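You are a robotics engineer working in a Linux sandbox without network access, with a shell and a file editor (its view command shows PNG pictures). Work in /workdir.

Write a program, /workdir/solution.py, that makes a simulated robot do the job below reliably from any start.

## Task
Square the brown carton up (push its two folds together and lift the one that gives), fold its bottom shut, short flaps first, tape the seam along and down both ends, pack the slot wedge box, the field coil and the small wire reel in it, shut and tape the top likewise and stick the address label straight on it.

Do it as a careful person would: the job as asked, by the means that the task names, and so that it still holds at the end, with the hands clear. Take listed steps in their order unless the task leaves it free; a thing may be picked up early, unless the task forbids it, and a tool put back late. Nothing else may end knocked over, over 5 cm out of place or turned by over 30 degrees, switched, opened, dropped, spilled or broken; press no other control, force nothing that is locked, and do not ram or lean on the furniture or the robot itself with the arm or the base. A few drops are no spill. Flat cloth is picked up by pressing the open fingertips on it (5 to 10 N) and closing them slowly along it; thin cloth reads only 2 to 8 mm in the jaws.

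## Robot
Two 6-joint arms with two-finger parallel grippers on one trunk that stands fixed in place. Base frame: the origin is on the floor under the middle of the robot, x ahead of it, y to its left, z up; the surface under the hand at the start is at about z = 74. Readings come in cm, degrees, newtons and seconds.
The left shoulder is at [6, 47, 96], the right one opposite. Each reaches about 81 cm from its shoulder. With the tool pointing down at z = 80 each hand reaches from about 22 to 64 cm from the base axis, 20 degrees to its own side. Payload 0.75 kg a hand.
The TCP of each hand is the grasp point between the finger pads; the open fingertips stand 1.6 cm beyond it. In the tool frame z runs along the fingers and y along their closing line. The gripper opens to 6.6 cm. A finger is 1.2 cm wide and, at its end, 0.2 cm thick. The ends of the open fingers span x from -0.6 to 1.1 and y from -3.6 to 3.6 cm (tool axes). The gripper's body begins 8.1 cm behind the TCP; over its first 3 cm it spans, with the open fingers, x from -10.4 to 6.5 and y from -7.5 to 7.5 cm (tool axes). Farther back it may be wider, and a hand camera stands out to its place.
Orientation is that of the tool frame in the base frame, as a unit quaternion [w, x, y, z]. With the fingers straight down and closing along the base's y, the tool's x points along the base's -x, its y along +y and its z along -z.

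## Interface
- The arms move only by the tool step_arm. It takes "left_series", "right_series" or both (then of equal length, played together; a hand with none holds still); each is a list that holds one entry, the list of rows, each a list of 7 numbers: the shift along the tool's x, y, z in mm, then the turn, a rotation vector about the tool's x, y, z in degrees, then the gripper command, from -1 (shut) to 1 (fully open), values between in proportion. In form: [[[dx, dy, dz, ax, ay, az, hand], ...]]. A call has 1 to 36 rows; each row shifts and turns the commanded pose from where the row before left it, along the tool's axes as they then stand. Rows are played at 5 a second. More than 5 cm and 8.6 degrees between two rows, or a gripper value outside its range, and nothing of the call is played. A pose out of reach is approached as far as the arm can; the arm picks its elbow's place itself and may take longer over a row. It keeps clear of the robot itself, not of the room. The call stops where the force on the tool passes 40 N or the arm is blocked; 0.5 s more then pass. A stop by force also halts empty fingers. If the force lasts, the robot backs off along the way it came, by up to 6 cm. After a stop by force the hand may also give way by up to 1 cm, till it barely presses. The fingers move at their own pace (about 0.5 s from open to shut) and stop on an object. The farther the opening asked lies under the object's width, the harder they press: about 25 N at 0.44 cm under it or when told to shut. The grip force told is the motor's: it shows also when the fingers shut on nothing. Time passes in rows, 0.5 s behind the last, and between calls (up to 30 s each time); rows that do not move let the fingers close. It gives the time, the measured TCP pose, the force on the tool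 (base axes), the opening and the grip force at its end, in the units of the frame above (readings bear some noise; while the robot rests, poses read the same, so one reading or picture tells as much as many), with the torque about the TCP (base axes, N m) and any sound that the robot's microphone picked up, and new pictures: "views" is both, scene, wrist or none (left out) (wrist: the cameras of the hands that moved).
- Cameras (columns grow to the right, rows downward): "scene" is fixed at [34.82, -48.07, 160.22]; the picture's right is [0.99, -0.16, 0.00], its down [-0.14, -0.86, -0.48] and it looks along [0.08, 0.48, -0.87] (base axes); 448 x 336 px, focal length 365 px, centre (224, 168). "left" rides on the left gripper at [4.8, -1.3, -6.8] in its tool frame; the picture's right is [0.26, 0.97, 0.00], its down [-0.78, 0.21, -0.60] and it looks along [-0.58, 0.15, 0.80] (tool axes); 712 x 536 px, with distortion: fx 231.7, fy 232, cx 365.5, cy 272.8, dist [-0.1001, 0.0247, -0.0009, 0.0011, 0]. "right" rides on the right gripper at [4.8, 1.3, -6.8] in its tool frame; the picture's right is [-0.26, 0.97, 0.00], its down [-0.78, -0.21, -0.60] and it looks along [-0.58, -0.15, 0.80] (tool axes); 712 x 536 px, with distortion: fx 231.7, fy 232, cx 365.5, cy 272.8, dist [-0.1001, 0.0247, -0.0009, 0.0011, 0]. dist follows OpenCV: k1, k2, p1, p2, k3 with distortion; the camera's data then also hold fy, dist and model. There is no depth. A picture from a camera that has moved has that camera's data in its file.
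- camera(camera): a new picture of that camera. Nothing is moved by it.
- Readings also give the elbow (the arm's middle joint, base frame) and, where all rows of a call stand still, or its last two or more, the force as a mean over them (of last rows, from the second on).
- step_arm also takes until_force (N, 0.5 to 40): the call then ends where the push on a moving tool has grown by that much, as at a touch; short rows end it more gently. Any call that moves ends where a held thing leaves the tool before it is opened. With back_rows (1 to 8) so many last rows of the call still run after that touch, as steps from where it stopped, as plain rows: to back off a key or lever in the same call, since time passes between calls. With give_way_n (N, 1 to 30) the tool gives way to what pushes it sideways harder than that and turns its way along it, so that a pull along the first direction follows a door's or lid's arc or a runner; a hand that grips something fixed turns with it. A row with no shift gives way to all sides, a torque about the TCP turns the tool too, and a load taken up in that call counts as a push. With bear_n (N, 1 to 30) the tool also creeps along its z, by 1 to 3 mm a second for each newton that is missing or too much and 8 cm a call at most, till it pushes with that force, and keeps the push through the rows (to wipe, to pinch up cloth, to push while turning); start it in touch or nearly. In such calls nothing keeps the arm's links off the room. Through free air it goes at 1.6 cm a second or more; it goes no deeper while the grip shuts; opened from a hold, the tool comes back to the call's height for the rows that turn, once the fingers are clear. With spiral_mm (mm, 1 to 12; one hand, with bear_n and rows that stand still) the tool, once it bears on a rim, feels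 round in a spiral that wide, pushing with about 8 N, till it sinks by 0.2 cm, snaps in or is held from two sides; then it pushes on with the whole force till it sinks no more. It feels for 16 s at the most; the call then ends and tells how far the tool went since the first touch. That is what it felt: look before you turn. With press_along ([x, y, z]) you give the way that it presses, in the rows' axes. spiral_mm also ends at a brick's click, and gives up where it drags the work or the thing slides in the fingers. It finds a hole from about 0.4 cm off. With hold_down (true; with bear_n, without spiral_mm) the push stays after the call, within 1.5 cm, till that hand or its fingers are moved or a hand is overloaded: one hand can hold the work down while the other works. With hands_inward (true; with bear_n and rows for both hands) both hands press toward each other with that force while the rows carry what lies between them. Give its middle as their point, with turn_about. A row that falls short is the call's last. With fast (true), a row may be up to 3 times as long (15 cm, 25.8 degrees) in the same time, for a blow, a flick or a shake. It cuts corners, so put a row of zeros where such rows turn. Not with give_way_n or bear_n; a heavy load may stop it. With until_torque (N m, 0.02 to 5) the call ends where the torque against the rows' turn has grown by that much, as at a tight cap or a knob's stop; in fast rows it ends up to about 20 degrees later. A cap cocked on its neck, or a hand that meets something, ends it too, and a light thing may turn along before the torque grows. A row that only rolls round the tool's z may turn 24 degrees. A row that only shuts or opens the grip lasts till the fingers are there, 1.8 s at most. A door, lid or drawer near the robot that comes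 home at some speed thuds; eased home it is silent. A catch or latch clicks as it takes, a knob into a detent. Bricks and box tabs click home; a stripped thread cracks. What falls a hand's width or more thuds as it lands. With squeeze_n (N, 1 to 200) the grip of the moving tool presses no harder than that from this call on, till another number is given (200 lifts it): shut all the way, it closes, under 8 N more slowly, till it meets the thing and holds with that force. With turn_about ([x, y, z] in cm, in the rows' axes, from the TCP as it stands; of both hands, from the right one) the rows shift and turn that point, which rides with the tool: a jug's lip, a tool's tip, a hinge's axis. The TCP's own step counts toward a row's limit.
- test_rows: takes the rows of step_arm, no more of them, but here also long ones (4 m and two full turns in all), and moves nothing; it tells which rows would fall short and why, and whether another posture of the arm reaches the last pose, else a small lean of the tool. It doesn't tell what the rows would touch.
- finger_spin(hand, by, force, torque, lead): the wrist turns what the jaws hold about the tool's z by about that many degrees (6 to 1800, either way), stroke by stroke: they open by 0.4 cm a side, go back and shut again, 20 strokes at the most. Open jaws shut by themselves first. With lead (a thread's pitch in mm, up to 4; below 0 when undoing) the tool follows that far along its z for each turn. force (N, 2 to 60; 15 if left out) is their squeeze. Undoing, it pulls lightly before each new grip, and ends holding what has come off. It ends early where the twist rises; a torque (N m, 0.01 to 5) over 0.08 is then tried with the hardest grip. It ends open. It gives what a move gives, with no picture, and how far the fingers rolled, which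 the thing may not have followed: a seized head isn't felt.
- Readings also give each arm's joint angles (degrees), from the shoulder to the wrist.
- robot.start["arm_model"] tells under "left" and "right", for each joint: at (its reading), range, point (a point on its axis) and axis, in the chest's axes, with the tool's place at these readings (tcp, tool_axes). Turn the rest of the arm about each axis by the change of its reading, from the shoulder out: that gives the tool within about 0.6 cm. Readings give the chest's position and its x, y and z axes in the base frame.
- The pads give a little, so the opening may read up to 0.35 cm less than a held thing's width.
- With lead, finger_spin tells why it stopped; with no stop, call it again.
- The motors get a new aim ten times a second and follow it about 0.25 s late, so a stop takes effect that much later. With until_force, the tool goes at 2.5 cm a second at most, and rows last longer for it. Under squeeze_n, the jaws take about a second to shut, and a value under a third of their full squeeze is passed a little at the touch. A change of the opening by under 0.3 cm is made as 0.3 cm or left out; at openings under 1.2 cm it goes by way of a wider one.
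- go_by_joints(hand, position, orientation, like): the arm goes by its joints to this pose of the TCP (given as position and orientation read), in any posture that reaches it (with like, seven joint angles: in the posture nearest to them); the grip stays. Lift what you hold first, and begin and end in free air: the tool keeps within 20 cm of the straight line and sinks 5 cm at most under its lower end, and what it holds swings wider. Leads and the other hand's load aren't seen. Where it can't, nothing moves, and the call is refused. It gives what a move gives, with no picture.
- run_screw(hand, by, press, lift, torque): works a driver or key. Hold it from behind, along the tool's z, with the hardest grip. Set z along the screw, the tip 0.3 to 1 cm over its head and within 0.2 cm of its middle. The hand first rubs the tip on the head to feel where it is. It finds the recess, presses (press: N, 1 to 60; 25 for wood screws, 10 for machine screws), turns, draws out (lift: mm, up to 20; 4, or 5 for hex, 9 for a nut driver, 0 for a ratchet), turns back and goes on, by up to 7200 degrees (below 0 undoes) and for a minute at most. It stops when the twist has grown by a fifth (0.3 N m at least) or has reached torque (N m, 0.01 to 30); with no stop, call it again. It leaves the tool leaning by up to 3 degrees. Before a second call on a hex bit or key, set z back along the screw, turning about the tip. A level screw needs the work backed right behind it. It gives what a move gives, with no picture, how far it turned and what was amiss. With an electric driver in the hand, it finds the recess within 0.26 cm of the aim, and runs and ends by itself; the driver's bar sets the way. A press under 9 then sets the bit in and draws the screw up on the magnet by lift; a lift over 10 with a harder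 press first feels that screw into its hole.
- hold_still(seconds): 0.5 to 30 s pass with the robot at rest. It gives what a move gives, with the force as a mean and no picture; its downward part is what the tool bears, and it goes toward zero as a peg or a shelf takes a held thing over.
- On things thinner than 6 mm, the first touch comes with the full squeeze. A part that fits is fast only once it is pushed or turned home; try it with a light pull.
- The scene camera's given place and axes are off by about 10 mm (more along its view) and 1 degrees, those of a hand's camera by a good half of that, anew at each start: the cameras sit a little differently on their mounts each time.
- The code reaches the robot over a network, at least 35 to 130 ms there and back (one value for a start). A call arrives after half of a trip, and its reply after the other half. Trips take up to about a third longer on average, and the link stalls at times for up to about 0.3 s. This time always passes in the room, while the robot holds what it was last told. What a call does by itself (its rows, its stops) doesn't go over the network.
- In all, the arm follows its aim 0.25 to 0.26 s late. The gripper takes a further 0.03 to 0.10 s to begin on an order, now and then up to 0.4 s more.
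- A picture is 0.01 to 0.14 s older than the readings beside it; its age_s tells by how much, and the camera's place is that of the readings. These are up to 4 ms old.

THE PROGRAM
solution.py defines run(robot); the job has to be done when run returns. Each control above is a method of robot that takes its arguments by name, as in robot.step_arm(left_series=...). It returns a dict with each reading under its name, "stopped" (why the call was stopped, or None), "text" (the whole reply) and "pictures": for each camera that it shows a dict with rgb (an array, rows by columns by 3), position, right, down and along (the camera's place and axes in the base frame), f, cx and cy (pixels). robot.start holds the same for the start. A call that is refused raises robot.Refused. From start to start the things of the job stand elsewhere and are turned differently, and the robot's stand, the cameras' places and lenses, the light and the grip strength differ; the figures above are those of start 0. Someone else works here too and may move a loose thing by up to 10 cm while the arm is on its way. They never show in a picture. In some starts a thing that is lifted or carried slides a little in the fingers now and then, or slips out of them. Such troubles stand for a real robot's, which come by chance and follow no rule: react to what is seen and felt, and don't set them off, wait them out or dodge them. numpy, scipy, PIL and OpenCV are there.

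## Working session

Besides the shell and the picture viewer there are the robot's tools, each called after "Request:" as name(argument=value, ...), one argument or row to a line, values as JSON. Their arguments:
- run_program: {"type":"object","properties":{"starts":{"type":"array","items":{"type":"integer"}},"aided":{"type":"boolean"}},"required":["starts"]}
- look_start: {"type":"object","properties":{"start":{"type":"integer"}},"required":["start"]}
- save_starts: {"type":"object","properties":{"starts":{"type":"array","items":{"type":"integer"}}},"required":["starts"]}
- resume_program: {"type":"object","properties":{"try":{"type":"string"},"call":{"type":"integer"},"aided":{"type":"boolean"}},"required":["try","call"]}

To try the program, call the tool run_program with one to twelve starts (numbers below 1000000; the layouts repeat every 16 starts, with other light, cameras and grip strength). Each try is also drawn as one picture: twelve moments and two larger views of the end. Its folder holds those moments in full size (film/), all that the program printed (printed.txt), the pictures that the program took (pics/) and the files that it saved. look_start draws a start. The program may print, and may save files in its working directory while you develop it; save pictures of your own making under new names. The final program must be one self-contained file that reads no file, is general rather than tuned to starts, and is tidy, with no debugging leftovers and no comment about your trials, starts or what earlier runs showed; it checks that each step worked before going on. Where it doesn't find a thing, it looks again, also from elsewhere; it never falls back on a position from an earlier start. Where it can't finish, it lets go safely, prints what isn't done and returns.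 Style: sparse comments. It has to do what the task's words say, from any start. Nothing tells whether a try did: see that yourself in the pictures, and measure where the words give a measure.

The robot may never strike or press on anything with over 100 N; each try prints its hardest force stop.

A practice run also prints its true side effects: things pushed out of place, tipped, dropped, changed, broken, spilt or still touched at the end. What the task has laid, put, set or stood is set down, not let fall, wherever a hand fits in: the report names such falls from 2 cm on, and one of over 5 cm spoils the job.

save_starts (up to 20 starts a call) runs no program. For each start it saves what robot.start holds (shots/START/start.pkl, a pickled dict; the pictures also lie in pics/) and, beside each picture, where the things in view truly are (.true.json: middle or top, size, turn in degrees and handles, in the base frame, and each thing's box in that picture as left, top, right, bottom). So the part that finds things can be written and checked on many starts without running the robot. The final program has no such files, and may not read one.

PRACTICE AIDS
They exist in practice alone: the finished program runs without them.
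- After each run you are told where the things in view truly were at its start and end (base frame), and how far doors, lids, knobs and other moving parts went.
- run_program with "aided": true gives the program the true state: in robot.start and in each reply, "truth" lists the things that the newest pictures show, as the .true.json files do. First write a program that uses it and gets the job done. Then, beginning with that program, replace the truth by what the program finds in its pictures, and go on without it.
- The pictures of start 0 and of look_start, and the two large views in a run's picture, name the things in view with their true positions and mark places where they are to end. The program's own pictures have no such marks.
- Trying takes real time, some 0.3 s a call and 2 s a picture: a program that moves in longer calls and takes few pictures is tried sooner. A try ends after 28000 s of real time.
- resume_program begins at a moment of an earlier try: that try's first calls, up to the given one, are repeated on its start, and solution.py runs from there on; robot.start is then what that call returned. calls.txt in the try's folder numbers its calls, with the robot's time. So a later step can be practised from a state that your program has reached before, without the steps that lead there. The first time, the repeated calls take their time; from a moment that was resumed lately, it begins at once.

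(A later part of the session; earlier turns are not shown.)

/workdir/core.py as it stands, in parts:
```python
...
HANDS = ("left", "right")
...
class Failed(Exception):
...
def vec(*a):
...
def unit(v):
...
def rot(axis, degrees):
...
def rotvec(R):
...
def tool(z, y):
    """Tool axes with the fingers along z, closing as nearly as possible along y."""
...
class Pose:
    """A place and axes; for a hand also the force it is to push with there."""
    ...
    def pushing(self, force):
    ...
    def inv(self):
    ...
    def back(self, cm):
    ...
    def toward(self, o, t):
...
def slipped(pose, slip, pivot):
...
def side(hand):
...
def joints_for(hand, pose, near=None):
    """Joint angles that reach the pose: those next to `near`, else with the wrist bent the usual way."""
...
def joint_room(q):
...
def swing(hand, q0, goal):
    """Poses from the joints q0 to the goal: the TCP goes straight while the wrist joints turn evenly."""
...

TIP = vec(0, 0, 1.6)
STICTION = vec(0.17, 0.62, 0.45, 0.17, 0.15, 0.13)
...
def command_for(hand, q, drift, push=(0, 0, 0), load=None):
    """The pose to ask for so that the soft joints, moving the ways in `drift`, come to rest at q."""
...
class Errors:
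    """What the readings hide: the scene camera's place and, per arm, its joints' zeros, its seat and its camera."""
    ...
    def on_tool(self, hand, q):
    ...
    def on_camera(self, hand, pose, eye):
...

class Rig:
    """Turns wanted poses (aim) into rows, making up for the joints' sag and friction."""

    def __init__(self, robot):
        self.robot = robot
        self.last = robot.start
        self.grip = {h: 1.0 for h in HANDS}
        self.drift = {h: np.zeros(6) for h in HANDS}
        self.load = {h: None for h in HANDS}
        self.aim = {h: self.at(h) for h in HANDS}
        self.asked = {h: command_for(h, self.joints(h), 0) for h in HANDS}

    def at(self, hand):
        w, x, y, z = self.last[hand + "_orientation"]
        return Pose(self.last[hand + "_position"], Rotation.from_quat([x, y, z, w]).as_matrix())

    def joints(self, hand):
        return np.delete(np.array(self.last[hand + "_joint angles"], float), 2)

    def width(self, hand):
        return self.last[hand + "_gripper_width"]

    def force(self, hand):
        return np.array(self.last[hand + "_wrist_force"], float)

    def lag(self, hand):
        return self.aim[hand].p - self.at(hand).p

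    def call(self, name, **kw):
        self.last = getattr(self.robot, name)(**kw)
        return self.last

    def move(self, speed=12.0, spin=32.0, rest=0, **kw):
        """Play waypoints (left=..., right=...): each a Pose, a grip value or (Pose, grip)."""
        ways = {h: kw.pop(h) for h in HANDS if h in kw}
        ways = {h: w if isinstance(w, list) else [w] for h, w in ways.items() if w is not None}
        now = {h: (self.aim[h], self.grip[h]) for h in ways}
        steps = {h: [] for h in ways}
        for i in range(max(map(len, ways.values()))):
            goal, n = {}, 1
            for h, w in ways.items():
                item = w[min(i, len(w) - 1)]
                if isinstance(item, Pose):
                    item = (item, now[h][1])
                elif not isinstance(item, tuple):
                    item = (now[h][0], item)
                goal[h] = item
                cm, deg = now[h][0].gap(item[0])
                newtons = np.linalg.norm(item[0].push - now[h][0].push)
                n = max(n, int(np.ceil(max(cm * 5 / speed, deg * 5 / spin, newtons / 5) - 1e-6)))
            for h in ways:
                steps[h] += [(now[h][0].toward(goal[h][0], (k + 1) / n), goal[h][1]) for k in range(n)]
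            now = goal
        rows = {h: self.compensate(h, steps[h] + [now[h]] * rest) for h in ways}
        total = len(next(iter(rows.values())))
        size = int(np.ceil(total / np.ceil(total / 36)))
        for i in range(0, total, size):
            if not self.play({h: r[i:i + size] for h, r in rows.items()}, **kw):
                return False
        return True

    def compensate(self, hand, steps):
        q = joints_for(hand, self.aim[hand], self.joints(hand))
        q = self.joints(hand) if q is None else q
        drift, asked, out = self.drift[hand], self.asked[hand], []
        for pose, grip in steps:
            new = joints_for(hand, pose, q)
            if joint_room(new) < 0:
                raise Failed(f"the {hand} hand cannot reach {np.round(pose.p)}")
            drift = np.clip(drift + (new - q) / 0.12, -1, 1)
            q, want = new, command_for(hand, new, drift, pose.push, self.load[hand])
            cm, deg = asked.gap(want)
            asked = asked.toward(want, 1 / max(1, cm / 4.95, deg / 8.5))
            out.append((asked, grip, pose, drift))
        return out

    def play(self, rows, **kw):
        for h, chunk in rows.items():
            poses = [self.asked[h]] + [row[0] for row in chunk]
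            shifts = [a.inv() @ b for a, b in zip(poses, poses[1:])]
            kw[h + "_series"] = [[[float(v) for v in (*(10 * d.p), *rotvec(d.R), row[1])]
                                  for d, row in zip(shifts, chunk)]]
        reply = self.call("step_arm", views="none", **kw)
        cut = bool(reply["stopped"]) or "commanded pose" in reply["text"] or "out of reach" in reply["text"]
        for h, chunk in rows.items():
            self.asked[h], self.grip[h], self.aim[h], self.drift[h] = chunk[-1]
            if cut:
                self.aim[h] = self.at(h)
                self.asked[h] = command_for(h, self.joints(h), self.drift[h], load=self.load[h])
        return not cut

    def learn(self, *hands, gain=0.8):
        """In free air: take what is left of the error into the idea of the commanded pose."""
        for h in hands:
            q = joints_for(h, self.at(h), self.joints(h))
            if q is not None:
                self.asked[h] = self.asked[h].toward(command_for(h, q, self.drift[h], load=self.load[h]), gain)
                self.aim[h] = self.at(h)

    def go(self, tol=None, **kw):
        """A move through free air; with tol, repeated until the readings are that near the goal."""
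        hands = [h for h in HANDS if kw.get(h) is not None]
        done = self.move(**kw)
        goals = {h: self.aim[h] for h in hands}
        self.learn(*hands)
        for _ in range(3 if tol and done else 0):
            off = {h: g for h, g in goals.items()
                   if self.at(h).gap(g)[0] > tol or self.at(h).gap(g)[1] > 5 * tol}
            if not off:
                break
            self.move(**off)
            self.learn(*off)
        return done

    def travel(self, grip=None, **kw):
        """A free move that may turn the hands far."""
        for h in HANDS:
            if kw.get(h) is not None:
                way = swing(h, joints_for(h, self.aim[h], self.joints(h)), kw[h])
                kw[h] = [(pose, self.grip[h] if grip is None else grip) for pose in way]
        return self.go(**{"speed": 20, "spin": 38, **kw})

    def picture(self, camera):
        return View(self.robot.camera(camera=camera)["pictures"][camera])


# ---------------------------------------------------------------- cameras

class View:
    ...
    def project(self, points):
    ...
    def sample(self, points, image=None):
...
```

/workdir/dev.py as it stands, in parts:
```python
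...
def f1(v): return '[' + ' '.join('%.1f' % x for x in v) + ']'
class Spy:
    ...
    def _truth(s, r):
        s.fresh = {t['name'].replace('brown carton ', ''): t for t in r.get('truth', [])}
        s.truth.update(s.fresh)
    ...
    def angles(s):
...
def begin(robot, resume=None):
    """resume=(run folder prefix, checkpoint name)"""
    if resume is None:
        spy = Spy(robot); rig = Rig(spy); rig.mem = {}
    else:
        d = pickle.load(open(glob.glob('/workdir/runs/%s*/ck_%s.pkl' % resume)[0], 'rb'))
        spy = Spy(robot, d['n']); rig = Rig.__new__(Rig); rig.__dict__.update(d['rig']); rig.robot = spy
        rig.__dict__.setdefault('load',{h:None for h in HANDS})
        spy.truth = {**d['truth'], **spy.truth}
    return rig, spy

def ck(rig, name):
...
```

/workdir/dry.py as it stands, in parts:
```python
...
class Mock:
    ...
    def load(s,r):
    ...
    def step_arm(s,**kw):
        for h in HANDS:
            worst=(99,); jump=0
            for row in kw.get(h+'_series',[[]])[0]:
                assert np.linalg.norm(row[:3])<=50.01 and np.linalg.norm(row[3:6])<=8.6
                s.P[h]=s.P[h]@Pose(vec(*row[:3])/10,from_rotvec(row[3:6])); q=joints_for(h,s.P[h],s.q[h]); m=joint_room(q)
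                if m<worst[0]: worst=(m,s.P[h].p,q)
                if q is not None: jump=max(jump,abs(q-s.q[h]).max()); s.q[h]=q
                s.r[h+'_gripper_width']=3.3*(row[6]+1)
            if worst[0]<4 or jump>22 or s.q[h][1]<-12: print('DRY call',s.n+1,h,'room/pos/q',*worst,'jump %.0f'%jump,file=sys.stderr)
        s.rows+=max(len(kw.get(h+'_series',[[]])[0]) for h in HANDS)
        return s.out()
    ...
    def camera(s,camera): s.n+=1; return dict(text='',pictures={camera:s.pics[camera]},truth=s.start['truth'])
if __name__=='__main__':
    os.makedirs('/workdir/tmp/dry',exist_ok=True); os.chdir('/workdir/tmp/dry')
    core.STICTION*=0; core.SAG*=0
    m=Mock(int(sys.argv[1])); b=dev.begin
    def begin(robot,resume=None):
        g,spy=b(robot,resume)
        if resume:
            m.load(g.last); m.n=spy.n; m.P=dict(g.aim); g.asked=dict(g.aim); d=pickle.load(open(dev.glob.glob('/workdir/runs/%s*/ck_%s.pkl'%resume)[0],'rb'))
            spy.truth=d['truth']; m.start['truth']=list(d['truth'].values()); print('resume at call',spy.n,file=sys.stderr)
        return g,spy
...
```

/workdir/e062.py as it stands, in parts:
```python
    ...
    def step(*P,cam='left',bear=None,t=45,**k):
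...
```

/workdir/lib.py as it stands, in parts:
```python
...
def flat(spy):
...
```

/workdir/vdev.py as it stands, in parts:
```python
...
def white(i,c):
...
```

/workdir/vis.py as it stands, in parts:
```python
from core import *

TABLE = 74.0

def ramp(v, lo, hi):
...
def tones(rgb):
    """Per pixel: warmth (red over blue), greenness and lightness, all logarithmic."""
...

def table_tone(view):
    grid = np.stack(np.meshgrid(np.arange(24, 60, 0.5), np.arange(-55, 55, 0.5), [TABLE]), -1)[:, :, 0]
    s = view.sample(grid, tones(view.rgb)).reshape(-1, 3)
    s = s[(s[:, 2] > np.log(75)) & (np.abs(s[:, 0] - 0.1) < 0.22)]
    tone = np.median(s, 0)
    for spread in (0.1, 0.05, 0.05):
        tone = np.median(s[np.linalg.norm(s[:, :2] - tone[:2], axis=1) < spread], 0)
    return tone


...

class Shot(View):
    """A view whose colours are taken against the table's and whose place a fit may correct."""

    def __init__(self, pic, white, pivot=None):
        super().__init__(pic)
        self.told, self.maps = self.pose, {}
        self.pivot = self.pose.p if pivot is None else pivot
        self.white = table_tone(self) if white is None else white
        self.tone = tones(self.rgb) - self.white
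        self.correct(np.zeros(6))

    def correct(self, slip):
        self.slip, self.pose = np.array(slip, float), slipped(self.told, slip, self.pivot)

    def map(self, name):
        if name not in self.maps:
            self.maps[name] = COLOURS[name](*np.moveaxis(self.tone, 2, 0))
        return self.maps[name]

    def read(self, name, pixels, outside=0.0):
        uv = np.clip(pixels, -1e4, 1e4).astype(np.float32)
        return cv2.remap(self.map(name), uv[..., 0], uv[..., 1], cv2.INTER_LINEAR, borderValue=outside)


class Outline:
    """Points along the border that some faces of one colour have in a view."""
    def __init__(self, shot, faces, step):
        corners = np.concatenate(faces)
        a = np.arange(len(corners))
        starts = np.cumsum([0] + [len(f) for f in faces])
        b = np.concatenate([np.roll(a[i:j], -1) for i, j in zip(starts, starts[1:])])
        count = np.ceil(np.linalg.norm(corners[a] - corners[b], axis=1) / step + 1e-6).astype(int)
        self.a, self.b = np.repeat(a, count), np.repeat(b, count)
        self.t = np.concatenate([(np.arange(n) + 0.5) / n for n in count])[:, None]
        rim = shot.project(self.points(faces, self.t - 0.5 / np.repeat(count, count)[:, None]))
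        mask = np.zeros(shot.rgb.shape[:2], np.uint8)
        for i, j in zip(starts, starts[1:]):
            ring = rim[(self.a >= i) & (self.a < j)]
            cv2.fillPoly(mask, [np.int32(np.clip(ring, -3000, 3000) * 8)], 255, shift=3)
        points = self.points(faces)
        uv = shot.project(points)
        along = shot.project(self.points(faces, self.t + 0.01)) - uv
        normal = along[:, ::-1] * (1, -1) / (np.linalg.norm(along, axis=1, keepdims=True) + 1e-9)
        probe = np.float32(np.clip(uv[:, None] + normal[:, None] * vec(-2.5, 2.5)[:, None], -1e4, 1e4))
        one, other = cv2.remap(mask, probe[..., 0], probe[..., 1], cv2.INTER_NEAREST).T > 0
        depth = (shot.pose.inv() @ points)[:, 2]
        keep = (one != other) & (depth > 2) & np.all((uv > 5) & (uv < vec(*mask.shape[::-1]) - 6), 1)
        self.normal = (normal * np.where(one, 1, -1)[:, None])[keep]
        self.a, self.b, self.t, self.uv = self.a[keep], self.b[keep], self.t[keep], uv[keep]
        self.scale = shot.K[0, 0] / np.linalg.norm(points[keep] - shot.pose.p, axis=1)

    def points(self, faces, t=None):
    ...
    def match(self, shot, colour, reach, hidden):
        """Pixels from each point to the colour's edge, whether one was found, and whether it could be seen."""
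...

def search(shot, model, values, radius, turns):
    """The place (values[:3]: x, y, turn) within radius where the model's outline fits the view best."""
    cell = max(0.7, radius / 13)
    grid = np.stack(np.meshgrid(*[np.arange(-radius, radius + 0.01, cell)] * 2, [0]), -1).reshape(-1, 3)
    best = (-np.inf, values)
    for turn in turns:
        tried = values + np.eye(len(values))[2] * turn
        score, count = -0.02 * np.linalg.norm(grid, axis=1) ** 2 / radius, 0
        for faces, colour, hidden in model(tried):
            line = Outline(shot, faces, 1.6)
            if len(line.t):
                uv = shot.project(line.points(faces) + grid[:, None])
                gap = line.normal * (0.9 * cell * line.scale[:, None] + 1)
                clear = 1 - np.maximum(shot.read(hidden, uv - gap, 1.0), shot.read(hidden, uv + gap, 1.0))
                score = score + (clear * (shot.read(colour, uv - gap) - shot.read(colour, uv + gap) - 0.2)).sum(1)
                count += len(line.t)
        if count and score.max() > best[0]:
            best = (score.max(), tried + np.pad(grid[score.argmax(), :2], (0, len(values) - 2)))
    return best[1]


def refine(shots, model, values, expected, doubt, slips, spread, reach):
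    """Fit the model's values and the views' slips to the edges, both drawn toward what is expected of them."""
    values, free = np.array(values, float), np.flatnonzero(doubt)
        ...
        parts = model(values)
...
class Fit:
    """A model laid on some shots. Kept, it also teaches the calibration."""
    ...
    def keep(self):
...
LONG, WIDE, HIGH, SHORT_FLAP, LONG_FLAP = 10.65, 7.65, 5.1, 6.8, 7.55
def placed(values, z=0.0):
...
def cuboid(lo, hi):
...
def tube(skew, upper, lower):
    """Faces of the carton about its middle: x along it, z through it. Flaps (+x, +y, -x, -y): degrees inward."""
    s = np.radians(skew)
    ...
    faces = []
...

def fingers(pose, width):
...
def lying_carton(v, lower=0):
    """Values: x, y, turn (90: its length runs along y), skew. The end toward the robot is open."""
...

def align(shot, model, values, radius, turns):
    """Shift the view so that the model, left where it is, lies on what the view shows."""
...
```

View /workdir/tmp/a.png

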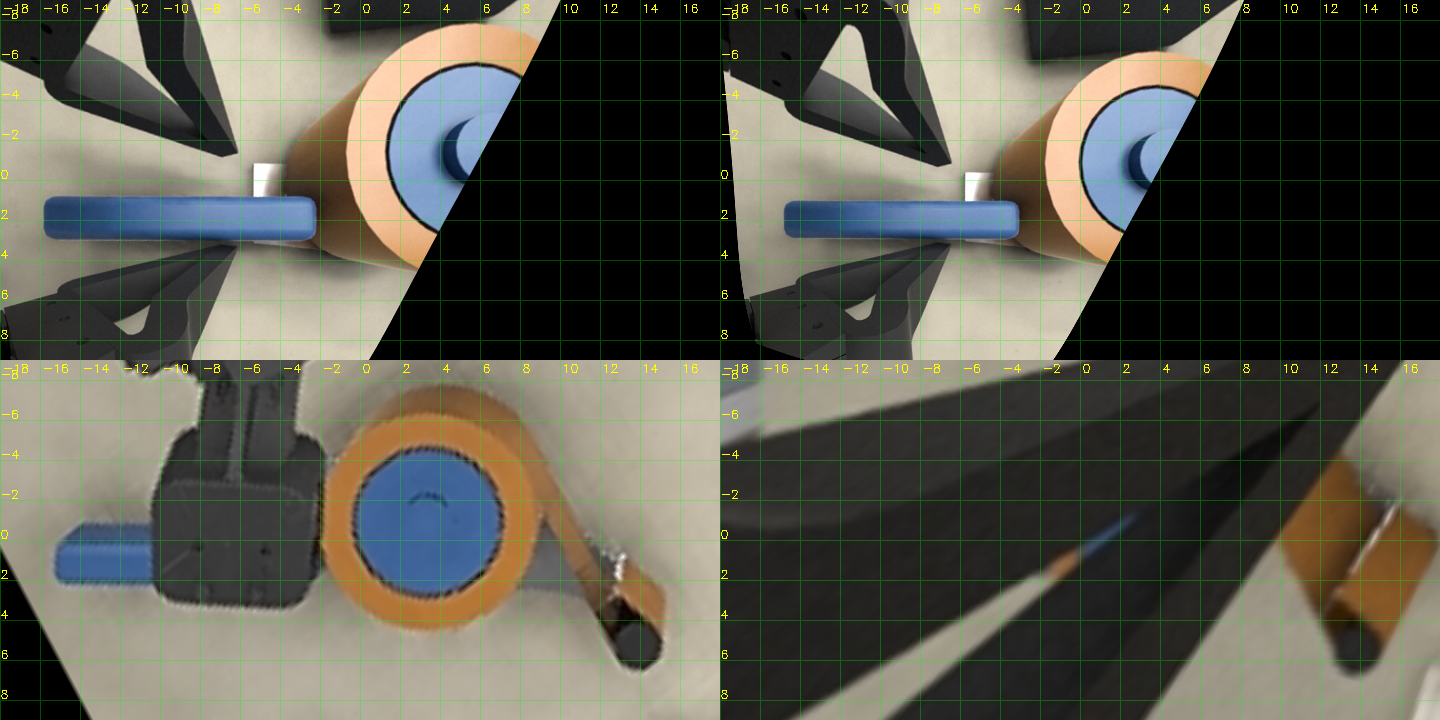

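```bash
cd /workdir
python3 - <<'EOF'
c=open('core.py').read()
a=c.index('class Rig:'); b=c.index('# ---------------------------------------------------------------- cameras')
c=c[:a]+'''class Rig:
    """Turns true poses into rows, making up for the readings' errors and the joints' sag and friction."""

    def __init__(self, robot):
        self.robot, self.last, self.errors = robot, robot.start, Errors()
        self.grip = {h: 1.0 for h in HANDS}
        self.drift = {h: np.zeros(6) for h in HANDS}
        self.load = {h: None for h in HANDS}
        self.wanted = {h: self.read(h) for h in HANDS}
        self.asked = {h: command_for(h, self.joints(h), 0) for h in HANDS}

    def read(self, hand):
        w, x, y, z = self.last[hand + "_orientation"]
        return Pose(self.last[hand + "_position"], Rotation.from_quat([x, y, z, w]).as_matrix())

    def joints(self, hand):
        return np.delete(np.array(self.last[hand + "_joint angles"], float), 2)

    def width(self, hand):
        return self.last[hand + "_gripper_width"]

    def truly(self, hand, pose):
        return slipped(pose, self.errors.on_tool(hand, self.joints(hand)) @ self.errors.mean, pose.p)

    def at(self, hand):
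        return self.truly(hand, self.read(hand))

    def aim(self, hand):
        return self.truly(hand, self.wanted[hand])

    def as_read(self, hand, pose, near=None):
        """The reading at which the hand is truly at the pose, and its joints."""
        q = joints_for(hand, pose, near)
        for _ in range(2):
            if q is None:
                raise Failed(f"the {hand} hand cannot reach {np.round(pose.p)}")
            read = slipped(pose, -self.errors.on_tool(hand, q) @ self.errors.mean, pose.p)
            q = joints_for(hand, read, q)
        return read, q

    def call(self, name, **kw):
        self.last = getattr(self.robot, name)(**kw)
        return self.last

    def move(self, **kw):
        """Play waypoints (left=..., right=...): each a Pose, a grip value or (Pose, grip)."""
        ways = {}
        for h in [h for h in HANDS if h in kw]:
            items, ways[h] = kw.pop(h), []
            pose, grip, q = self.wanted[h], self.grip[h], self.joints(h)
            for item in items if isinstance(items, list) else [items]:
                for part in item if isinstance(item, tuple) else (item,):
                    if isinstance(part, Pose):
                        pose, q = self.as_read(h, part, q)
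                    else:
                        grip = part
                ways[h].append((pose, grip))
        return self.follow(ways, **kw)

    def follow(self, ways, speed=12.0, spin=32.0, rest=0, **kw):
        now = {h: (self.wanted[h], self.grip[h]) for h in ways}
        steps = {h: [] for h in ways}
        for i in range(max(map(len, ways.values()))):
            goal, n = {h: w[min(i, len(w) - 1)] for h, w in ways.items()}, 1
            for h in ways:
                cm, deg = now[h][0].gap(goal[h][0])
                newtons = np.linalg.norm(goal[h][0].push - now[h][0].push)
                n = max(n, int(np.ceil(max(cm * 5 / speed, deg * 5 / spin, newtons / 5) - 1e-6)))
            for h in ways:
                steps[h] += [(now[h][0].toward(goal[h][0], (k + 1) / n), goal[h][1]) for k in range(n)]
            now = goal
        rows = {h: self.compensate(h, steps[h] + [now[h]] * rest) for h in ways}
        total = len(next(iter(rows.values())))
        size = int(np.ceil(total / np.ceil(total / 36)))
        return all(self.play({h: r[i:i + size] for h, r in rows.items()}, **kw) for i in range(0, total, size))

    def wanted_joints(self, hand):
        q = joints_for(hand, self.wanted[hand], self.joints(hand))
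        return self.joints(hand) if q is None else q

    def compensate(self, hand, steps):
        q, drift, asked, out = self.wanted_joints(hand), self.drift[hand], self.asked[hand], []
        for pose, grip in steps:
            new = joints_for(hand, pose, q)
            if joint_room(new) < 0:
                raise Failed(f"the {hand} hand cannot reach {np.round(pose.p)}")
            drift = np.clip(drift + (new - q) / 0.12, -1, 1)
            q, want = new, command_for(hand, new, drift, pose.push, self.load[hand])
            cm, deg = asked.gap(want)
            asked = asked.toward(want, 1 / max(1, cm / 4.95, deg / 8.5))
            out.append((asked, grip, pose, drift))
        return out

    def play(self, rows, **kw):
        for h, chunk in rows.items():
            poses = [self.asked[h]] + [row[0] for row in chunk]
            shifts = [a.inv() @ b for a, b in zip(poses, poses[1:])]
            kw[h + "_series"] = [[[float(v) for v in (*(10 * d.p), *rotvec(d.R), row[1])]
                                  for d, row in zip(shifts, chunk)]]
        reply = self.call("step_arm", views="none", **kw)
        cut = bool(reply["stopped"]) or "commanded pose" in reply["text"] or "out of reach" in reply["text"]
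        for h, chunk in rows.items():
            self.asked[h], self.grip[h], self.wanted[h], self.drift[h] = chunk[-1]
        if cut:
            self.learn(*rows, gain=1)
        return not cut

    def learn(self, *hands, gain=0.8):
        """In free air: take what is left of the error into the idea of the commanded pose."""
        for h in hands:
            q = joints_for(h, self.read(h), self.joints(h))
            q = self.joints(h) if q is None else q
            self.asked[h] = self.asked[h].toward(command_for(h, q, self.drift[h], load=self.load[h]), gain)
            self.wanted[h] = self.read(h)

    def settle(self, hands, tol):
        goals = {h: self.wanted[h] for h in hands}
        self.learn(*hands)
        for _ in range(3 if tol else 0):
            off = {h: [(g, self.grip[h])] for h, g in goals.items()
                   if self.read(h).gap(g)[0] > tol or self.read(h).gap(g)[1] > 5 * tol}
            if not off:
                break
            self.follow(off)
            self.learn(*off)

    def go(self, tol=None, **kw):
        """A move through free air; with tol, repeated until the readings are that near the goal."""
        done = self.move(**kw)
        self.settle([h for h in HANDS if h in kw], tol)
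        return done

    def travel(self, grip=None, tol=None, speed=20, **goals):
        """A free move that may turn the hands far."""
        ways = {h: [(pose, self.grip[h] if grip is None else grip)
                    for pose in swing(h, self.wanted_joints(h), self.as_read(h, goal)[0])] for h, goal in goals.items()}
        done = self.follow(ways, speed=speed, spin=38)
        self.settle(list(goals), tol)
        return done


'''+c[b:]
c=c.replace('TIP = vec(0, 0, 1.6)','TIP = vec(0.3, 0, 1.6)')
open('core.py','w').write(c)

s=open('vis.py').read()
a=s.index('def table_tone'); b=s.index('class Shot')
s=s[:a]+'''def table_tone(view, tone, usual):
    """The table's tone in a view; once that camera's usual one is known, only its lightness is taken anew."""
    grid = np.stack(np.meshgrid(np.arange(24, 60, 0.5), np.arange(-55, 55, 0.5), [TABLE]), -1)[:, :, 0]
    s = view.sample(grid, tone).reshape(-1, 3)
    s = s[(s[:, 2] > np.log(75)) & (np.abs(s[:, 0] - 0.1) < 0.22)]
    if usual is None:
        usual = np.median(s, 0)
        for spread in (0.1, 0.05, 0.05):
            usual = np.median(s[np.linalg.norm(s[:, :2] - usual[:2], axis=1) < spread], 0)
    s = s[np.linalg.norm(s[:, :2] - usual[:2], axis=1) < 0.04]
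    return vec(*usual[:2], np.median(s[:, 2])) if len(s) > 150 else usual


COLOURS = {
    "card": lambda w, g, l: ramp(w, 0.12, 0.28) * ramp(g, -0.16, -0.1),
    "orange": lambda w, g, l: ramp(w, 0.2, 0.5) * ramp(g, -0.16, -0.1),
    "blue": lambda w, g, l: ramp(-w, 0.3, 0.5) * ramp(-g, -0.1, -0.05),
    "teal": lambda w, g, l: ramp(-w, 0.2, 0.5) * ramp(g, 0.02, 0.08) * ramp(-g, -0.3, -0.2),
    "green": lambda w, g, l: ramp(g, 0.17, 0.3),
    "cream": lambda w, g, l: ramp(w + 0.3 * l, 0.02, 0.11) * ramp(l, -0.2, -0.05) * ramp(-w, -0.35, -0.25),
    "white": lambda w, g, l: ramp(l - 1.5 * w, 0.08, 0.28) * ramp(w, -0.35, -0.22),
    "slate": lambda w, g, l: ramp(-l, 0.3, 0.6) * ramp(-w, -0.05, 0.05) * ramp(w, -0.55, -0.4),
    "dark": lambda w, g, l: ramp(-l, 0.55, 1.05),
    "none": lambda w, g, l: np.zeros_like(l),
    "hidden": lambda w, g, l: (((l < -0.75) & (w < 0.17) & (w > -0.4))
                               | ((l < -0.35) & (w < -0.07) & (w > -0.25))).astype(np.float32),
}


'''+s[b:]
a=s.index('    def __init__(self, pic, white'); b=s.index('    def correct(self')
s=s[:a]+'''    def __init__(self, pic, white, effect, play, pivot=None):
        super().__init__(pic)
        self.told, self.maps, self.effect, self.play = self.pose, {}, effect, play
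        self.pivot = self.pose.p if pivot is None else pivot
        tone = tones(self.rgb)
        self.white = table_tone(self, tone, white)
        self.tone = tone - self.white
        self.correct(np.zeros(6))

'''+s[b:]
a=s.index('def search('); b=s.index('def refine(')
s=s[:a]+'''def search(shots, model, values, radius, turns, cell):
    """The place (values[:3]: x, y, turn) within radius where the model's outline fits the views best."""
    grid = np.stack(np.meshgrid(*[np.arange(-int(radius / cell), radius / cell + 0.01) * cell] * 2, [0]), -1).reshape(-1, 3)
    best = (-np.inf, values)
    for turn in turns:
        tried = values + np.eye(len(values))[2] * turn
        score = -0.02 * np.linalg.norm(grid, axis=1) ** 2 / radius - 0.005 * abs(turn)
        for shot, (faces, colour, hidden) in product(shots, model(tried)):
            line = Outline(shot, faces, 2 * cell)
            if len(line.t):
                uv = shot.project(line.points(faces) + grid[:, None])
                gap = line.normal * (0.8 * cell * line.scale[:, None] + 1)
                clear = 1 - np.maximum(shot.read(hidden, uv - gap, 1.0), shot.read(hidden, uv + gap, 1.0))
                edge = shot.read(colour, uv - gap) - shot.read(colour, uv + gap)
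                score = score + (clear * (edge - 0.2)) @ line.share
        if score.max() > best[0]:
            best = (score.max(), tried + np.pad(grid[score.argmax(), :2], (0, len(values) - 2)))
    return best[1]


def align(shot, model, values):
    """Shift a view whose place is still doubtful so that the model lies on what it shows."""
    seen = search([shot], model, values, 6, range(-8, 9, 4), 0.7)
    pose = placed(values) @ placed(seen).inv() @ shot.pose
    Q = pose.R @ shot.told.R.T
    shot.correct(np.r_[pose.p - shot.pivot - Q @ (shot.told.p - shot.pivot), rotvec(Q)])


'''+s[b:]
s=s.replace('''        self.scale = shot.K''','''        self.share = np.repeat(lengths / count / step, count)[keep]
        self.scale = shot.K''').replace('''        count = np.ceil(np.linalg.norm(corners[a] - corners[b], axis=1) / step + 1e-6).astype(int)''','''        lengths = np.linalg.norm(corners[a] - corners[b], axis=1)
        count = np.ceil(lengths / step + 1e-6).astype(int)''')
s=s[:s.rindex('def align(')]+'''def disc(x, y, z, radius):
    a = np.radians(np.arange(0, 360, 20))
    return np.column_stack([x + radius * np.cos(a), y + radius * np.sin(a), np.full(len(a), z)])


def drum(x, y, low, high, radius):
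    a, b = disc(x, y, low, radius), disc(x, y, high, radius)
    return [a, b] + [np.array([a[i - 1], a[i], b[i], b[i - 1]]) for i in range(len(a))]


def plate(x0, x1, y0, y1, z):
    return np.array([[x0, y0, z], [x1, y0, z], [x1, y1, z], [x0, y1, z]])


def posed(frame, *parts):
    return [([frame @ f for f in faces], colour, hidden) for faces, colour, hidden in parts]


def board(v):
    return posed(placed(v, TABLE), ([plate(-9.4, 9.4, -8.9, 8.9, 0.5)], "teal", "hidden"))


def feeder(v):
    """About the middle of its label, x from the label's free end toward the feeder's back."""
    return posed(placed(v, LABEL_HEIGHT), ([plate(-5, 5, -3, 3, 0)], "white", "none"),
                 (cuboid((-2, -6, -7.5), (9.2, 6, -0.1)), "slate", "white"))


def gun_at(frame):
    return posed(frame, (drum(4.3, 1.25, -2.4, 2.4, 5), "orange", "hidden"), ([disc(4.3, 1.25, 2.5, 3.6)], "blue", "hidden"),
                 (cuboid((-15.2, -2.75, -1.6), (-3, -0.6, 1.6)), "blue", "hidden"))


def lying_gun(v):
    return gun_at(placed(v, TABLE + 2.9))


# ---------------------------------------------------------------- looking

class Eyes(Rig):
    def __init__(self, robot):
        super().__init__(robot)
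        self.white = {}

    def shot(self, camera, pic=None):
        pic = pic or self.robot.camera(camera=camera)["pictures"][camera]
        if camera == "scene":
            shot = Shot(pic, self.white.get(camera), np.eye(6, 42), np.full(6, 0.02))
        else:
            hand = self.read(camera)
            effect = self.errors.on_camera(camera, hand, vec(*pic["position"]))
            shot = Shot(pic, self.white.get(camera), effect + self.errors.on_tool(camera, self.joints(camera)),
                        vec(0.15, 0.15, 0.15, 0.35, 0.35, 0.35), hand.p)
        self.white.setdefault(camera, shot.white)
        shot.correct(shot.effect @ self.errors.mean)
        return shot

    def shots(self, *cameras):
        return [self.shot(c) for c in cameras]

    def learn_mount(self, hand, shot):
        """Where the open fingers show tells how the camera sits on the hand."""
        view = copy(shot)
        view.effect, view.play = self.errors.on_camera(hand, self.read(hand), shot.told.p), np.full(6, 0.12)
        view.correct(view.effect @ self.errors.mean)
        fit = Fit(self.errors, [view], fingers(self.read(hand), self.width(hand)), np.zeros(1), [0], reach=1.5)
        if fit.grade > 0.6 and fit.surprise < 20:
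            fit.keep()

    def find(self, shots, model, guess, doubt, radius, turns=(0,), cell=0.7, least=0.6):
        """The model's values as the shots show them, or None."""
        guess = np.array(guess, float)
        for shot in shots:
            shot.correct(shot.effect @ self.errors.mean)
        rough = [s for s in shots if np.trace(s.effect @ self.errors.spread @ s.effect.T) > 12]
        values = search([s for s in shots if s not in rough] or shots, model, guess, radius, turns, cell)
        for shot in rough:
            align(shot, model, values)
        fit = Fit(self.errors, shots, model, values, doubt, np.r_[values[:3], guess[3:]], 2.5 * cell)
        self.report(fit, model)
        if fit.grade < least or fit.count < 15:
            return None
        return fit.keep() if fit.grade > 0.75 and fit.surprise < 8 + 7 * len(shots) else fit.values

    def report(self, fit, model):
        pass
'''
s=s.replace('from core import *','from core import *\nfrom copy import copy\nfrom itertools import product').replace('TABLE = 74.0','TABLE, LABEL_HEIGHT = 74.0, 81.5')
open('vis.py','w').write(s)
EOF
cat > job.py <<'EOF'
from vis import *

EYE = {h: Pose((4.8, -1.3 * side(h), -6.8)) for h in HANDS}
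BASE, SIDE_WALL = 2 * LONG, 2 * WIDE


def cos(degrees):
    return np.cos(np.radians(degrees))


def sin(degrees):
    return np.sin(np.radians(degrees))


def tip_at(point, R):
    return Pose(point - R @ TIP, R)


def pointing(z, camera):
    """Tool axes with the fingers along z and the camera on that side."""
    return tool(z, np.cross(unit(z), camera))


def leaning(R, toward, degrees):
    return rot(np.cross(Z, toward), degrees) @ R


def seeing(hand, eye, target, up=Z):
    """The tool pose that puts the camera at eye, with the target in the clear part of its picture."""
    R = pointing(np.subtract(target, eye), up) @ rot(Y, 8)
    return Pose(eye - R @ EYE[hand].p, R)


def each(make):
    return {h: make(h) for h in HANDS}


def series(steps):
    return each(lambda h: [step[h] for step in steps])


def pinch_short_flaps(frame, depth):
    """Both hands on the short flaps at the open end (-x) of a carton whose y runs along its length."""
    return each(lambda h: frame @ Pose((depth - 12.2, side(h) * LONG, 2), pointing(rot(Y, 33) @ X, -Z)))


class Job(Eyes):
    def need(self, found, what):
        if found is None:
            raise Failed(what + " was not found")
        return found

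    def rise(self, height, *hands):
        self.go(speed=16, **{h: self.aim(h).pushing(0 * Z) + max(0, height - self.aim(h).p[2]) * Z for h in hands or HANDS})

    # ------------------------------------------------------------ the first look

    def survey(self):
        for camera in ("scene",) + HANDS:
            shot = self.shot(camera, self.robot.start["pictures"][camera])
            if camera in HANDS:
                self.learn_mount(camera, shot)
        self.flat = vec(43, 0, 90)
        for eye, target, up in ((vec(30, 30, 110), vec(42, 12, 74), -X), (vec(38, 14, 108), vec(45, 14, 74), vec(-1, 0.6, 0))):
            mirror = lambda h, p: p * (1, side(h), 1)
            self.travel(**each(lambda h: seeing(h, mirror(h, eye), mirror(h, target), mirror(h, up))))
            shots = self.shots("scene", *HANDS)
            for hand, shot in zip(HANDS, shots[1:]):
                self.learn_mount(hand, shot)
            self.flat = self.need(self.find(shots, flat_carton, self.flat, (3, 3, 10), 13, range(-40, 41, 5), 1.0), "the carton")
        self.board = self.need(self.find(shots[:2], board, (46, 32, 0), (3, 3, 10), 13, range(-40, 41, 5), 1.0), "the board")
        self.feeder = self.need(self.find(shots[::2], feeder, (35, -32, 0), (3, 3, 10), 13, range(-45, 46, 6)), "the feeder")
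        self.find(shots[::2], lying_gun, (56, -39, 90), (3, 3, 10), 13, range(-45, 46, 6))

    # ------------------------------------------------------------ squaring up

    def see_flat(self):
        self.flat = self.need(self.find(self.shots("scene", *HANDS), flat_carton, self.flat, (3, 3, 10), 11, range(-24, 25, 4), 1.0),
                              "the carton")

    def make_room(self):
        left = (placed(self.board) @ plate(-9.5, 9.5, -9, 9, 0))[:, 1].min() - 18
        right = (placed(self.feeder) @ plate(-2.6, 9.2, -6, 6, 0))[:, 1].max() + 18
        goal = vec(42.5, left - np.clip(0.4 * (left - right) - 0.9, 1.3, 4), 90)

        def press(v, height, force=0):
            return each(lambda h: tip_at(placed(v, TABLE) @ vec(12.5 * side(h), 2, 1.0 - 0.15 * side(h) + height),
                                         leaning(tool(-Z, placed(v).R[:, 0]), side(h) * Y, 5)).pushing(-force * Z))

        for attempt in range(4):
            self.travel(grip=-1, **press(self.flat, 13))
            self.see_flat()
            if attempt == 3 or np.all(np.abs(self.flat - goal) < (1.5, 0.6, 3)):
                break
            self.go(**press(self.flat, 2.5))
            self.move(speed=6, **series([press(self.flat, 0), press(self.flat, 0, 7)]))
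            self.move(speed=6, spin=15, **series([press(self.flat + t * (goal - self.flat), 0, 7) for t in (0.33, 0.66, 1)]))
            self.go(**series([press(goal, 0), press(goal, 4)]))
            self.flat = goal

    def square_up(self):
        frame = placed(self.flat, TABLE)
        u = frame.R[:, 0]

        def finger(x, z, lean, push=(0, 0), offset=0):
            R = leaning(tool(-Z, u), u, lean)
            return (tip_at(frame @ vec(x, 0, z), R) + offset * R[:, 1]).pushing(push[0] * u + push[1] * Z)

        def stop(x, z=0.0, push=(0, 0), lean=30):
            return finger(18 + x, z, lean, push)

        def lifter(angle, force):
            r = SIDE_WALL - 0.5
            return finger(18 - BASE - r * cos(angle) - 0.1, r * sin(angle) - 0.3, -5 - 0.25 * angle, (force, 0))

        self.go(**series([dict(left=stop(0.9, z), right=finger(-19.1, z, -5)) for z in (10, 2)]), tol=0.3)
        self.move(speed=4, left=[stop(0.9), stop(0.9, 0, (0, -3))], right=[finger(-19.1, 0.1, -5)])
        self.move(speed=3, left=[stop(0.2, 0, (0, -3)), stop(0.2, 0, (-12, -8))], right=[finger(-18.4, 0.1, -5), finger(-18.4, 0.1, -5, (12, 0))])
        self.note("squeezed")
        self.move(speed=3, left=stop(0.2, 0, (-8, -8)), right=[lifter(7, 12), lifter(13, 10), lifter(20, 6)])
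        self.note("lifted")
        self.move(speed=7, left=stop(0.2, 0, (0, -6)), right=[lifter(35, 2)] + [lifter(a, 0) for a in (50, 65, 80)])
        self.note("80")
        self.move(speed=10, right=[lifter(a, 0) for a in (65, 50, 35)] + [lifter(30, 0) - 3 * u + 3 * Z])
        self.learn("right")
        self.note("released")

        def corner(angle):
            return 18.15 - BASE - (SIDE_WALL + 0.3) * cos(angle), 0.3 + (SIDE_WALL + 0.2) * sin(angle)

        def scoop(angle, out=0.0):
            x, z = corner(angle)
            b = 2.5 + angle / 60
            slope = max(angle, 47)
            return finger(x + b * cos(slope) - out, z - b * sin(slope), -43, offset=3.3)

        def saddle(angle, force):
            x, z = corner(angle)
            lean = 180 - angle - np.degrees(np.arcsin(0.848 * sin(angle)))
            return finger(x + 5.6, z, -lean, (0, -force), offset=-3.3)

        self.go(right=[(scoop(36, 4) + 2 * Z, 1.0), scoop(32, 2)])
        self.move(speed=7, left=stop(0.2, 0, (0, -6), 33), right=[scoop(a) for a in (36, 50, 65, 78)])
        self.note("scooped")
        self.move(speed=5, right=[saddle(83, 0), saddle(84, 12)])
        self.note("saddled")
        self.move(speed=10, left=[stop(0.2, 0, lean=33), stop(3, 3, lean=33), stop(14, 12, lean=25)])
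        self.learn("left")
        self.note("alone")
        self.move(speed=6, right=[saddle(a, 12) for a in (92, 100, 108)])
        self.note("108")
        self.move(speed=6, right=[saddle(116, 9), saddle(124, 6), saddle(133, 4)], rest=5)
        self.note("133")
        self.go(speed=6, right=[saddle(a, 0) + (133 - a) * vec(0, -0.03, 0.03) for a in (125, 112, 100, 88)] + [saddle(80, 0) + 6 * Z - 3 * u])
        self.note("free")
        self.lying = vec(*(frame @ vec(18 - LONG, 0, 0))[:2], self.flat[2], 0)

    def see_lying(self, lower=0):
        self.travel(grip=0.4, **each(lambda h: seeing(h, vec(24, self.lying[1] + side(h) * 19, 104), vec(*self.lying[:2], 82), -X)))
        model = lambda v: lying_carton(v, lower)
        self.lying = self.need(self.find(self.shots("scene", *HANDS), model, self.lying, (3, 3, 10, 12), 10, range(-24, 25, 6), 1.0),
                               "the squared carton")

    def stand_up(self):
        self.rise(100)
        self.see_lying()

    def note(self, text):
        pass
EOF
cat > exp.py <<'EOF'
from harness import *
def run(robot): drive(robot, ['survey','make_room','square_up','stand_up'])
EOF
cat > harness.py <<'EOF'
"""Runs job steps with logging and checkpoints."""
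from dev import *
from job import *
import traceback
DRY='dry' in sys.argv[0]
def overlay(s,model,v):
    im=np.ascontiguousarray(s.rgb.copy())
    for faces,col,hid in model(v):
        L=Outline(s,faces,.6)
        if not len(L.t): continue
        sh,f,seen=L.match(s,col,.45,hid)
        for u,a,b in zip(L.uv,f,seen): cv2.circle(im,(int(round(u[0])),int(round(u[1]))),1,(0,255,0) if a else (255,0,0) if b else (0,128,255),-1)
    return im if im.shape[1]<700 else im[::-1,::-1]
class Dev(Job):
    def note(s,text,*cams):
        for c in cams or ('scene',): s.shot(c)
        T=s.robot.fresh; c=T.get('brown carton') or {}
        print('   ~',text,'#%d'%s.robot.n,s.robot.angles(),'lag',*[f1(s.aim(h).p-s.at(h).p) for h in HANDS],flush=True)
    def shot(s,camera,pic=None):
        sh=super().shot(camera,pic); sh.n=s.robot.n; sh.cam=camera
        if pic is None: pickle.dump(dict(errors=s.errors,white=s.white),open('e%03d.pkl'%sh.n,'wb'))
        return sh
    def report(s,fit,model):
        name=getattr(model,'__name__','?').replace('<lambda>','box')
        print('   FIT',name,[x.n for x in fit.shots],f1(fit.values),'grade %.2f'%fit.grade,fit.grades.tolist(),'surprise %.0f'%fit.surprise,flush=True)
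        if not DRY:
            ims=[cv2.resize(np.ascontiguousarray(overlay(x,model,fit.values)),(534,402),interpolation=cv2.INTER_AREA) for x in fit.shots]
            cv2.imwrite('fit%03d_%s.jpg'%(s.robot.n,name),np.hstack(ims)[...,::-1])
class Dry(Dev):
    def note(s,*a): pass
    def learn_mount(s,*a): pass
    def find(s,shots,model,guess,*a,**k): return np.array(guess,float)
def drive(robot,steps,resume=None,cls=None):
    cls=cls or Dev
    if DRY: cls=type('D',(Dry,cls),{}) if cls is not Dev else Dry
    if resume is None: spy=Spy(robot); job=cls(spy)
    else:
        d=pickle.load(open(glob.glob('/workdir/runs/%s*/ck_%s.pkl'%resume)[0],'rb'))
        spy=Spy(robot,d['n']); job=cls.__new__(cls); job.__dict__.update(d['rig']); job.robot=spy; spy.truth={**d['truth'],**spy.truth}
        if DRY: robot.load(job.last); robot.n=spy.n; robot.P=dict(job.wanted); job.asked=dict(job.wanted); print('resume at call',spy.n,file=sys.stderr)
    for name in steps:
        print('>>',name,flush=True); t=time.process_time()
        try: getattr(job,name)()
        except (Failed,robot.Refused) as e:
            print('FAILED',name,e,traceback.format_exc().split('\n')[-7:-1] if DRY else '',file=sys.stderr if DRY else sys.stdout); break
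        print('   cpu %.1f'%(time.process_time()-t),end=' '); ck(job,name)
    return job
EOF
python3 - <<'EOF'
s=open('/workdir/dry.py').read()
a=s.index("    m=Mock(int"); 
s=s[:a]+'''    m=Mock(int(sys.argv[1]))
    import exp
    with contextlib.redirect_stdout(io.StringIO() if len(sys.argv)<3 else sys.stdout): exp.run(m)
    print('dry ok: calls',m.n,'rows',m.rows)
'''
open('/workdir/dry.py','w').write(s)
EOF
python3 dry.py 8
```

```text
dry ok: calls 31 rows 153
DRY call 1 left room/pos/q 49.27050438009505 [41.7 31.1 98.5] [23.   7.1 95.6  2.  76.7 22.5] jump 2
DRY call 1 right room/pos/q 41.1111896453304 [ 34.1 -10.8  99.5] [51.4 20.1 75.   1.9 84.9 50.2] jump 4
FAILED square_up the right hand cannot reach [43.  7. 89.] ['  File "/workdir/core.py", line 268, in move', '    pose, q = self.as_read(h, part, q)', '              ~~~~~~~~~~~~^^^^^^^^^^^^', '  File "/workdir/core.py", line 250, in as_read', '    raise Failed(f"the {hand} hand cannot reach {np.round(pose.p)}")', 'core.Failed: the right hand cannot reach [43.  7. 89.]']
```

```bash
cd /workdir && python3 - <<'EOF'
s=open('job.py').read()
s=s.replace('''        def finger(x, z, lean, push=(0, 0), offset=0):
            R = leaning(tool(-Z, u), u, lean)
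            return (tip_at(frame @ vec(x, 0, z), R)''','''        def finger(x, z, lean, push=(0, 0), offset=0, pitch=0):
            R = leaning(tool(-Z, u), u, lean) @ rot(Y, -pitch)
            return (tip_at(frame @ vec(x, 1.5, z), R)''')
s=s.replace('(0, -force), offset=-3.3)','(0, -force), -3.3, np.clip(0.8 * (angle - 88), 0, 28))')
open('job.py','w').write(s)
EOF
python3 dry.py 8; python3 dry.py 3 2>&1 | tail -3
```

```text
dry ok: calls 31 rows 153
DRY call 1 right room/pos/q 29.55993352924402 [ 28.9  -8.  105.7] [58.7 19.1 64.6  2.  96.4 57.2] jump 6
FAILED square_up the right hand cannot reach [41. 11. 87.] ['  File "/workdir/core.py", line 268, in move', '    pose, q = self.as_read(h, part, q)', '              ~~~~~~~~~~~~^^^^^^^^^^^^', '  File "/workdir/core.py", line 250, in as_read', '    raise Failed(f"the {hand} hand cannot reach {np.round(pose.p)}")', 'core.Failed: the right hand cannot reach [41. 11. 87.]']
dry ok: calls 31 rows 153DRY call 1 left room/pos/q 49.27050438009505 [41.7 31.1 98.5] [23.   7.1 95.6  2.  76.7 22.5] jump 2
DRY call 1 right room/pos/q 41.1111896453304 [ 34.1 -10.8  99.5] [51.4 20.1 75.   1.9 84.9 50.2] jump 4
FAILED square_up the right hand cannot reach [41. 11. 87.] ['  File "/workdir/core.py", line 268, in move', '    pose, q = self.as_read(h, part, q)', '              ~~~~~~~~~~~~^^^^^^^^^^^^', '  File "/workdir/core.py", line 250, in as_read', '    raise Failed(f"the {hand} hand cannot reach {np.round(pose.p)}")', 'core.Failed: the right hand cannot reach [41. 11. 87.]']
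```

```bash
cd /workdir && python3 - <<'EOF'
s=open('job.py').read()
a=s.index('        self.move(speed=10, left=[stop(0.2, 0, lean=33)'); b=s.index('        self.note("free")')
s=s[:a]+'''        def bender(angle, force, lift=0.0):
            x, z = corner(angle)
            return finger(x + BASE - 4, z + lift, 20, (0, -force))

        self.go(speed=10, left=[stop(0.2, 0, lean=33), stop(4, 5, lean=33), stop(7, 19, lean=25)])
        self.note("alone")
        self.move(speed=6, right=[saddle(a, 12) for a in (90, 97)], left=bender(97, 0, 3))
        self.note("97")
        self.move(speed=5, left=[bender(97, 0), bender(97, 10)])
        self.go(right=[saddle(97, 0), saddle(97, 0).back(3), saddle(97, 0).back(9)])
        self.note("handed")
        self.move(speed=6, left=[bender(107, 10), bender(116, 8), bender(125, 6), bender(134, 5)], rest=5)
        self.note("134")
        self.go(speed=6, left=[bender(a, 0, (134 - a) / 25) for a in (125, 112, 100)] + [bender(95, 0, 7)])
'''+s[b:]
s=s.replace('(0, -force), -3.3, np.clip(0.8 * (angle - 88), 0, 28))','(0, -force), -3.3)').replace(', offset=0, pitch=0):',', offset=0):').replace(' @ rot(Y, -pitch)','')
open('job.py','w').write(s)
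EOF
python3 dry.py 8; python3 dry.py 3 2>&1 | tail -3
```

```text
dry ok: calls 40 rows 216
DRY call 1 right room/pos/q 29.55993352924402 [ 28.9  -8.  105.7] [58.7 19.1 64.6  2.  96.4 57.2] jump 6
DRY call 37 left room/pos/q 38.21743569157698 [ 31.2  25.6 100. ] [ 29.4 -26.8 139.8  39.7  29.5  10.1] jump 5
dry ok: calls 40 rows 216DRY call 1 left room/pos/q 49.27050438009505 [41.7 31.1 98.5] [23.   7.1 95.6  2.  76.7 22.5] jump 2
DRY call 1 right room/pos/q 41.1111896453304 [ 34.1 -10.8  99.5] [51.4 20.1 75.   1.9 84.9 50.2] jump 4
DRY call 37 left room/pos/q 38.217435692799086 [ 31.2  25.6 100. ] [ 29.4 -26.8 139.8  39.7  29.5  10.1] jump 5
```

```bash
cd /workdir && sed -i 's/vec(24, self.lying\[1\] + side(h) \* 19, 104)/vec(26, self.lying[1] + side(h) * 13 - 2, 106)/' job.py && for i in 8 3 0 5; do python3 dry.py $i 2>&1 | grep -v "call 1 "; done
```

```text
DRY call 37 left room/pos/q 58.576922727123616 [ 40.6  17.2 100.1] [34.3 10.9 89.4 16.  67.4 30.8] jump 3
dry ok: calls 40 rows 216
DRY call 37 left room/pos/q 58.57692251839474 [ 40.6  17.2 100.1] [34.3 10.9 89.4 16.  67.4 30.8] jump 3
dry ok: calls 40 rows 216
DRY call 37 left room/pos/q 58.57692298290519 [ 40.6  17.2 100.1] [34.3 10.9 89.4 16.  67.4 30.8] jump 3
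dry ok: calls 40 rows 216
DRY call 37 left room/pos/q 58.576922930627305 [ 40.6  17.2 100.1] [34.3 10.9 89.4 16.  67.4 30.8] jump 3
dry ok: calls 40 rows 216
```

```bash
cd /workdir && sed -i 's/vec(26, self.lying\[1\] + side(h) \* 13 - 2, 106)/vec(28, self.lying[1] + side(h) * 12 - 3, 107)/' job.py && python3 - <<'EOF'
s=open('/workdir/dry.py').read()
s=s.replace("worst=(99,); jump=0","worst=(99,); jump=0; low=99").replace("s.q[h]=q\n                s.r","s.q[h]=q; low=min(low,q[1])\n                s.r")
s=s.replace("or s.q[h][1]<-12: print('DRY call',s.n+1,h,'room/pos/q',*worst,'jump %.0f'%jump,file=sys.stderr)","or low<(-12 if h=='left' else -26): print('DRY call',s.n+1,h,'room/pos/q',*worst,'jump %.0f q2 %.0f'%(jump,low),file=sys.stderr)")
open('/workdir/dry.py','w').write(s)
EOF
for i in 8 3; do python3 dry.py $i 2>&1 ; done
```

```text
DRY call 1 left room/pos/q 49.27050438009505 [41.7 31.1 98.5] [23.   7.1 95.6  2.  76.7 22.5] jump 2 q2 -13
dry ok: calls 40 rows 216
DRY call 1 left room/pos/q 49.71746162163484 [42.8 31.6 97.9] [21.8  8.9 94.3  2.  76.3 21.4] jump 2 q2 -13
dry ok: calls 40 rows 216
```

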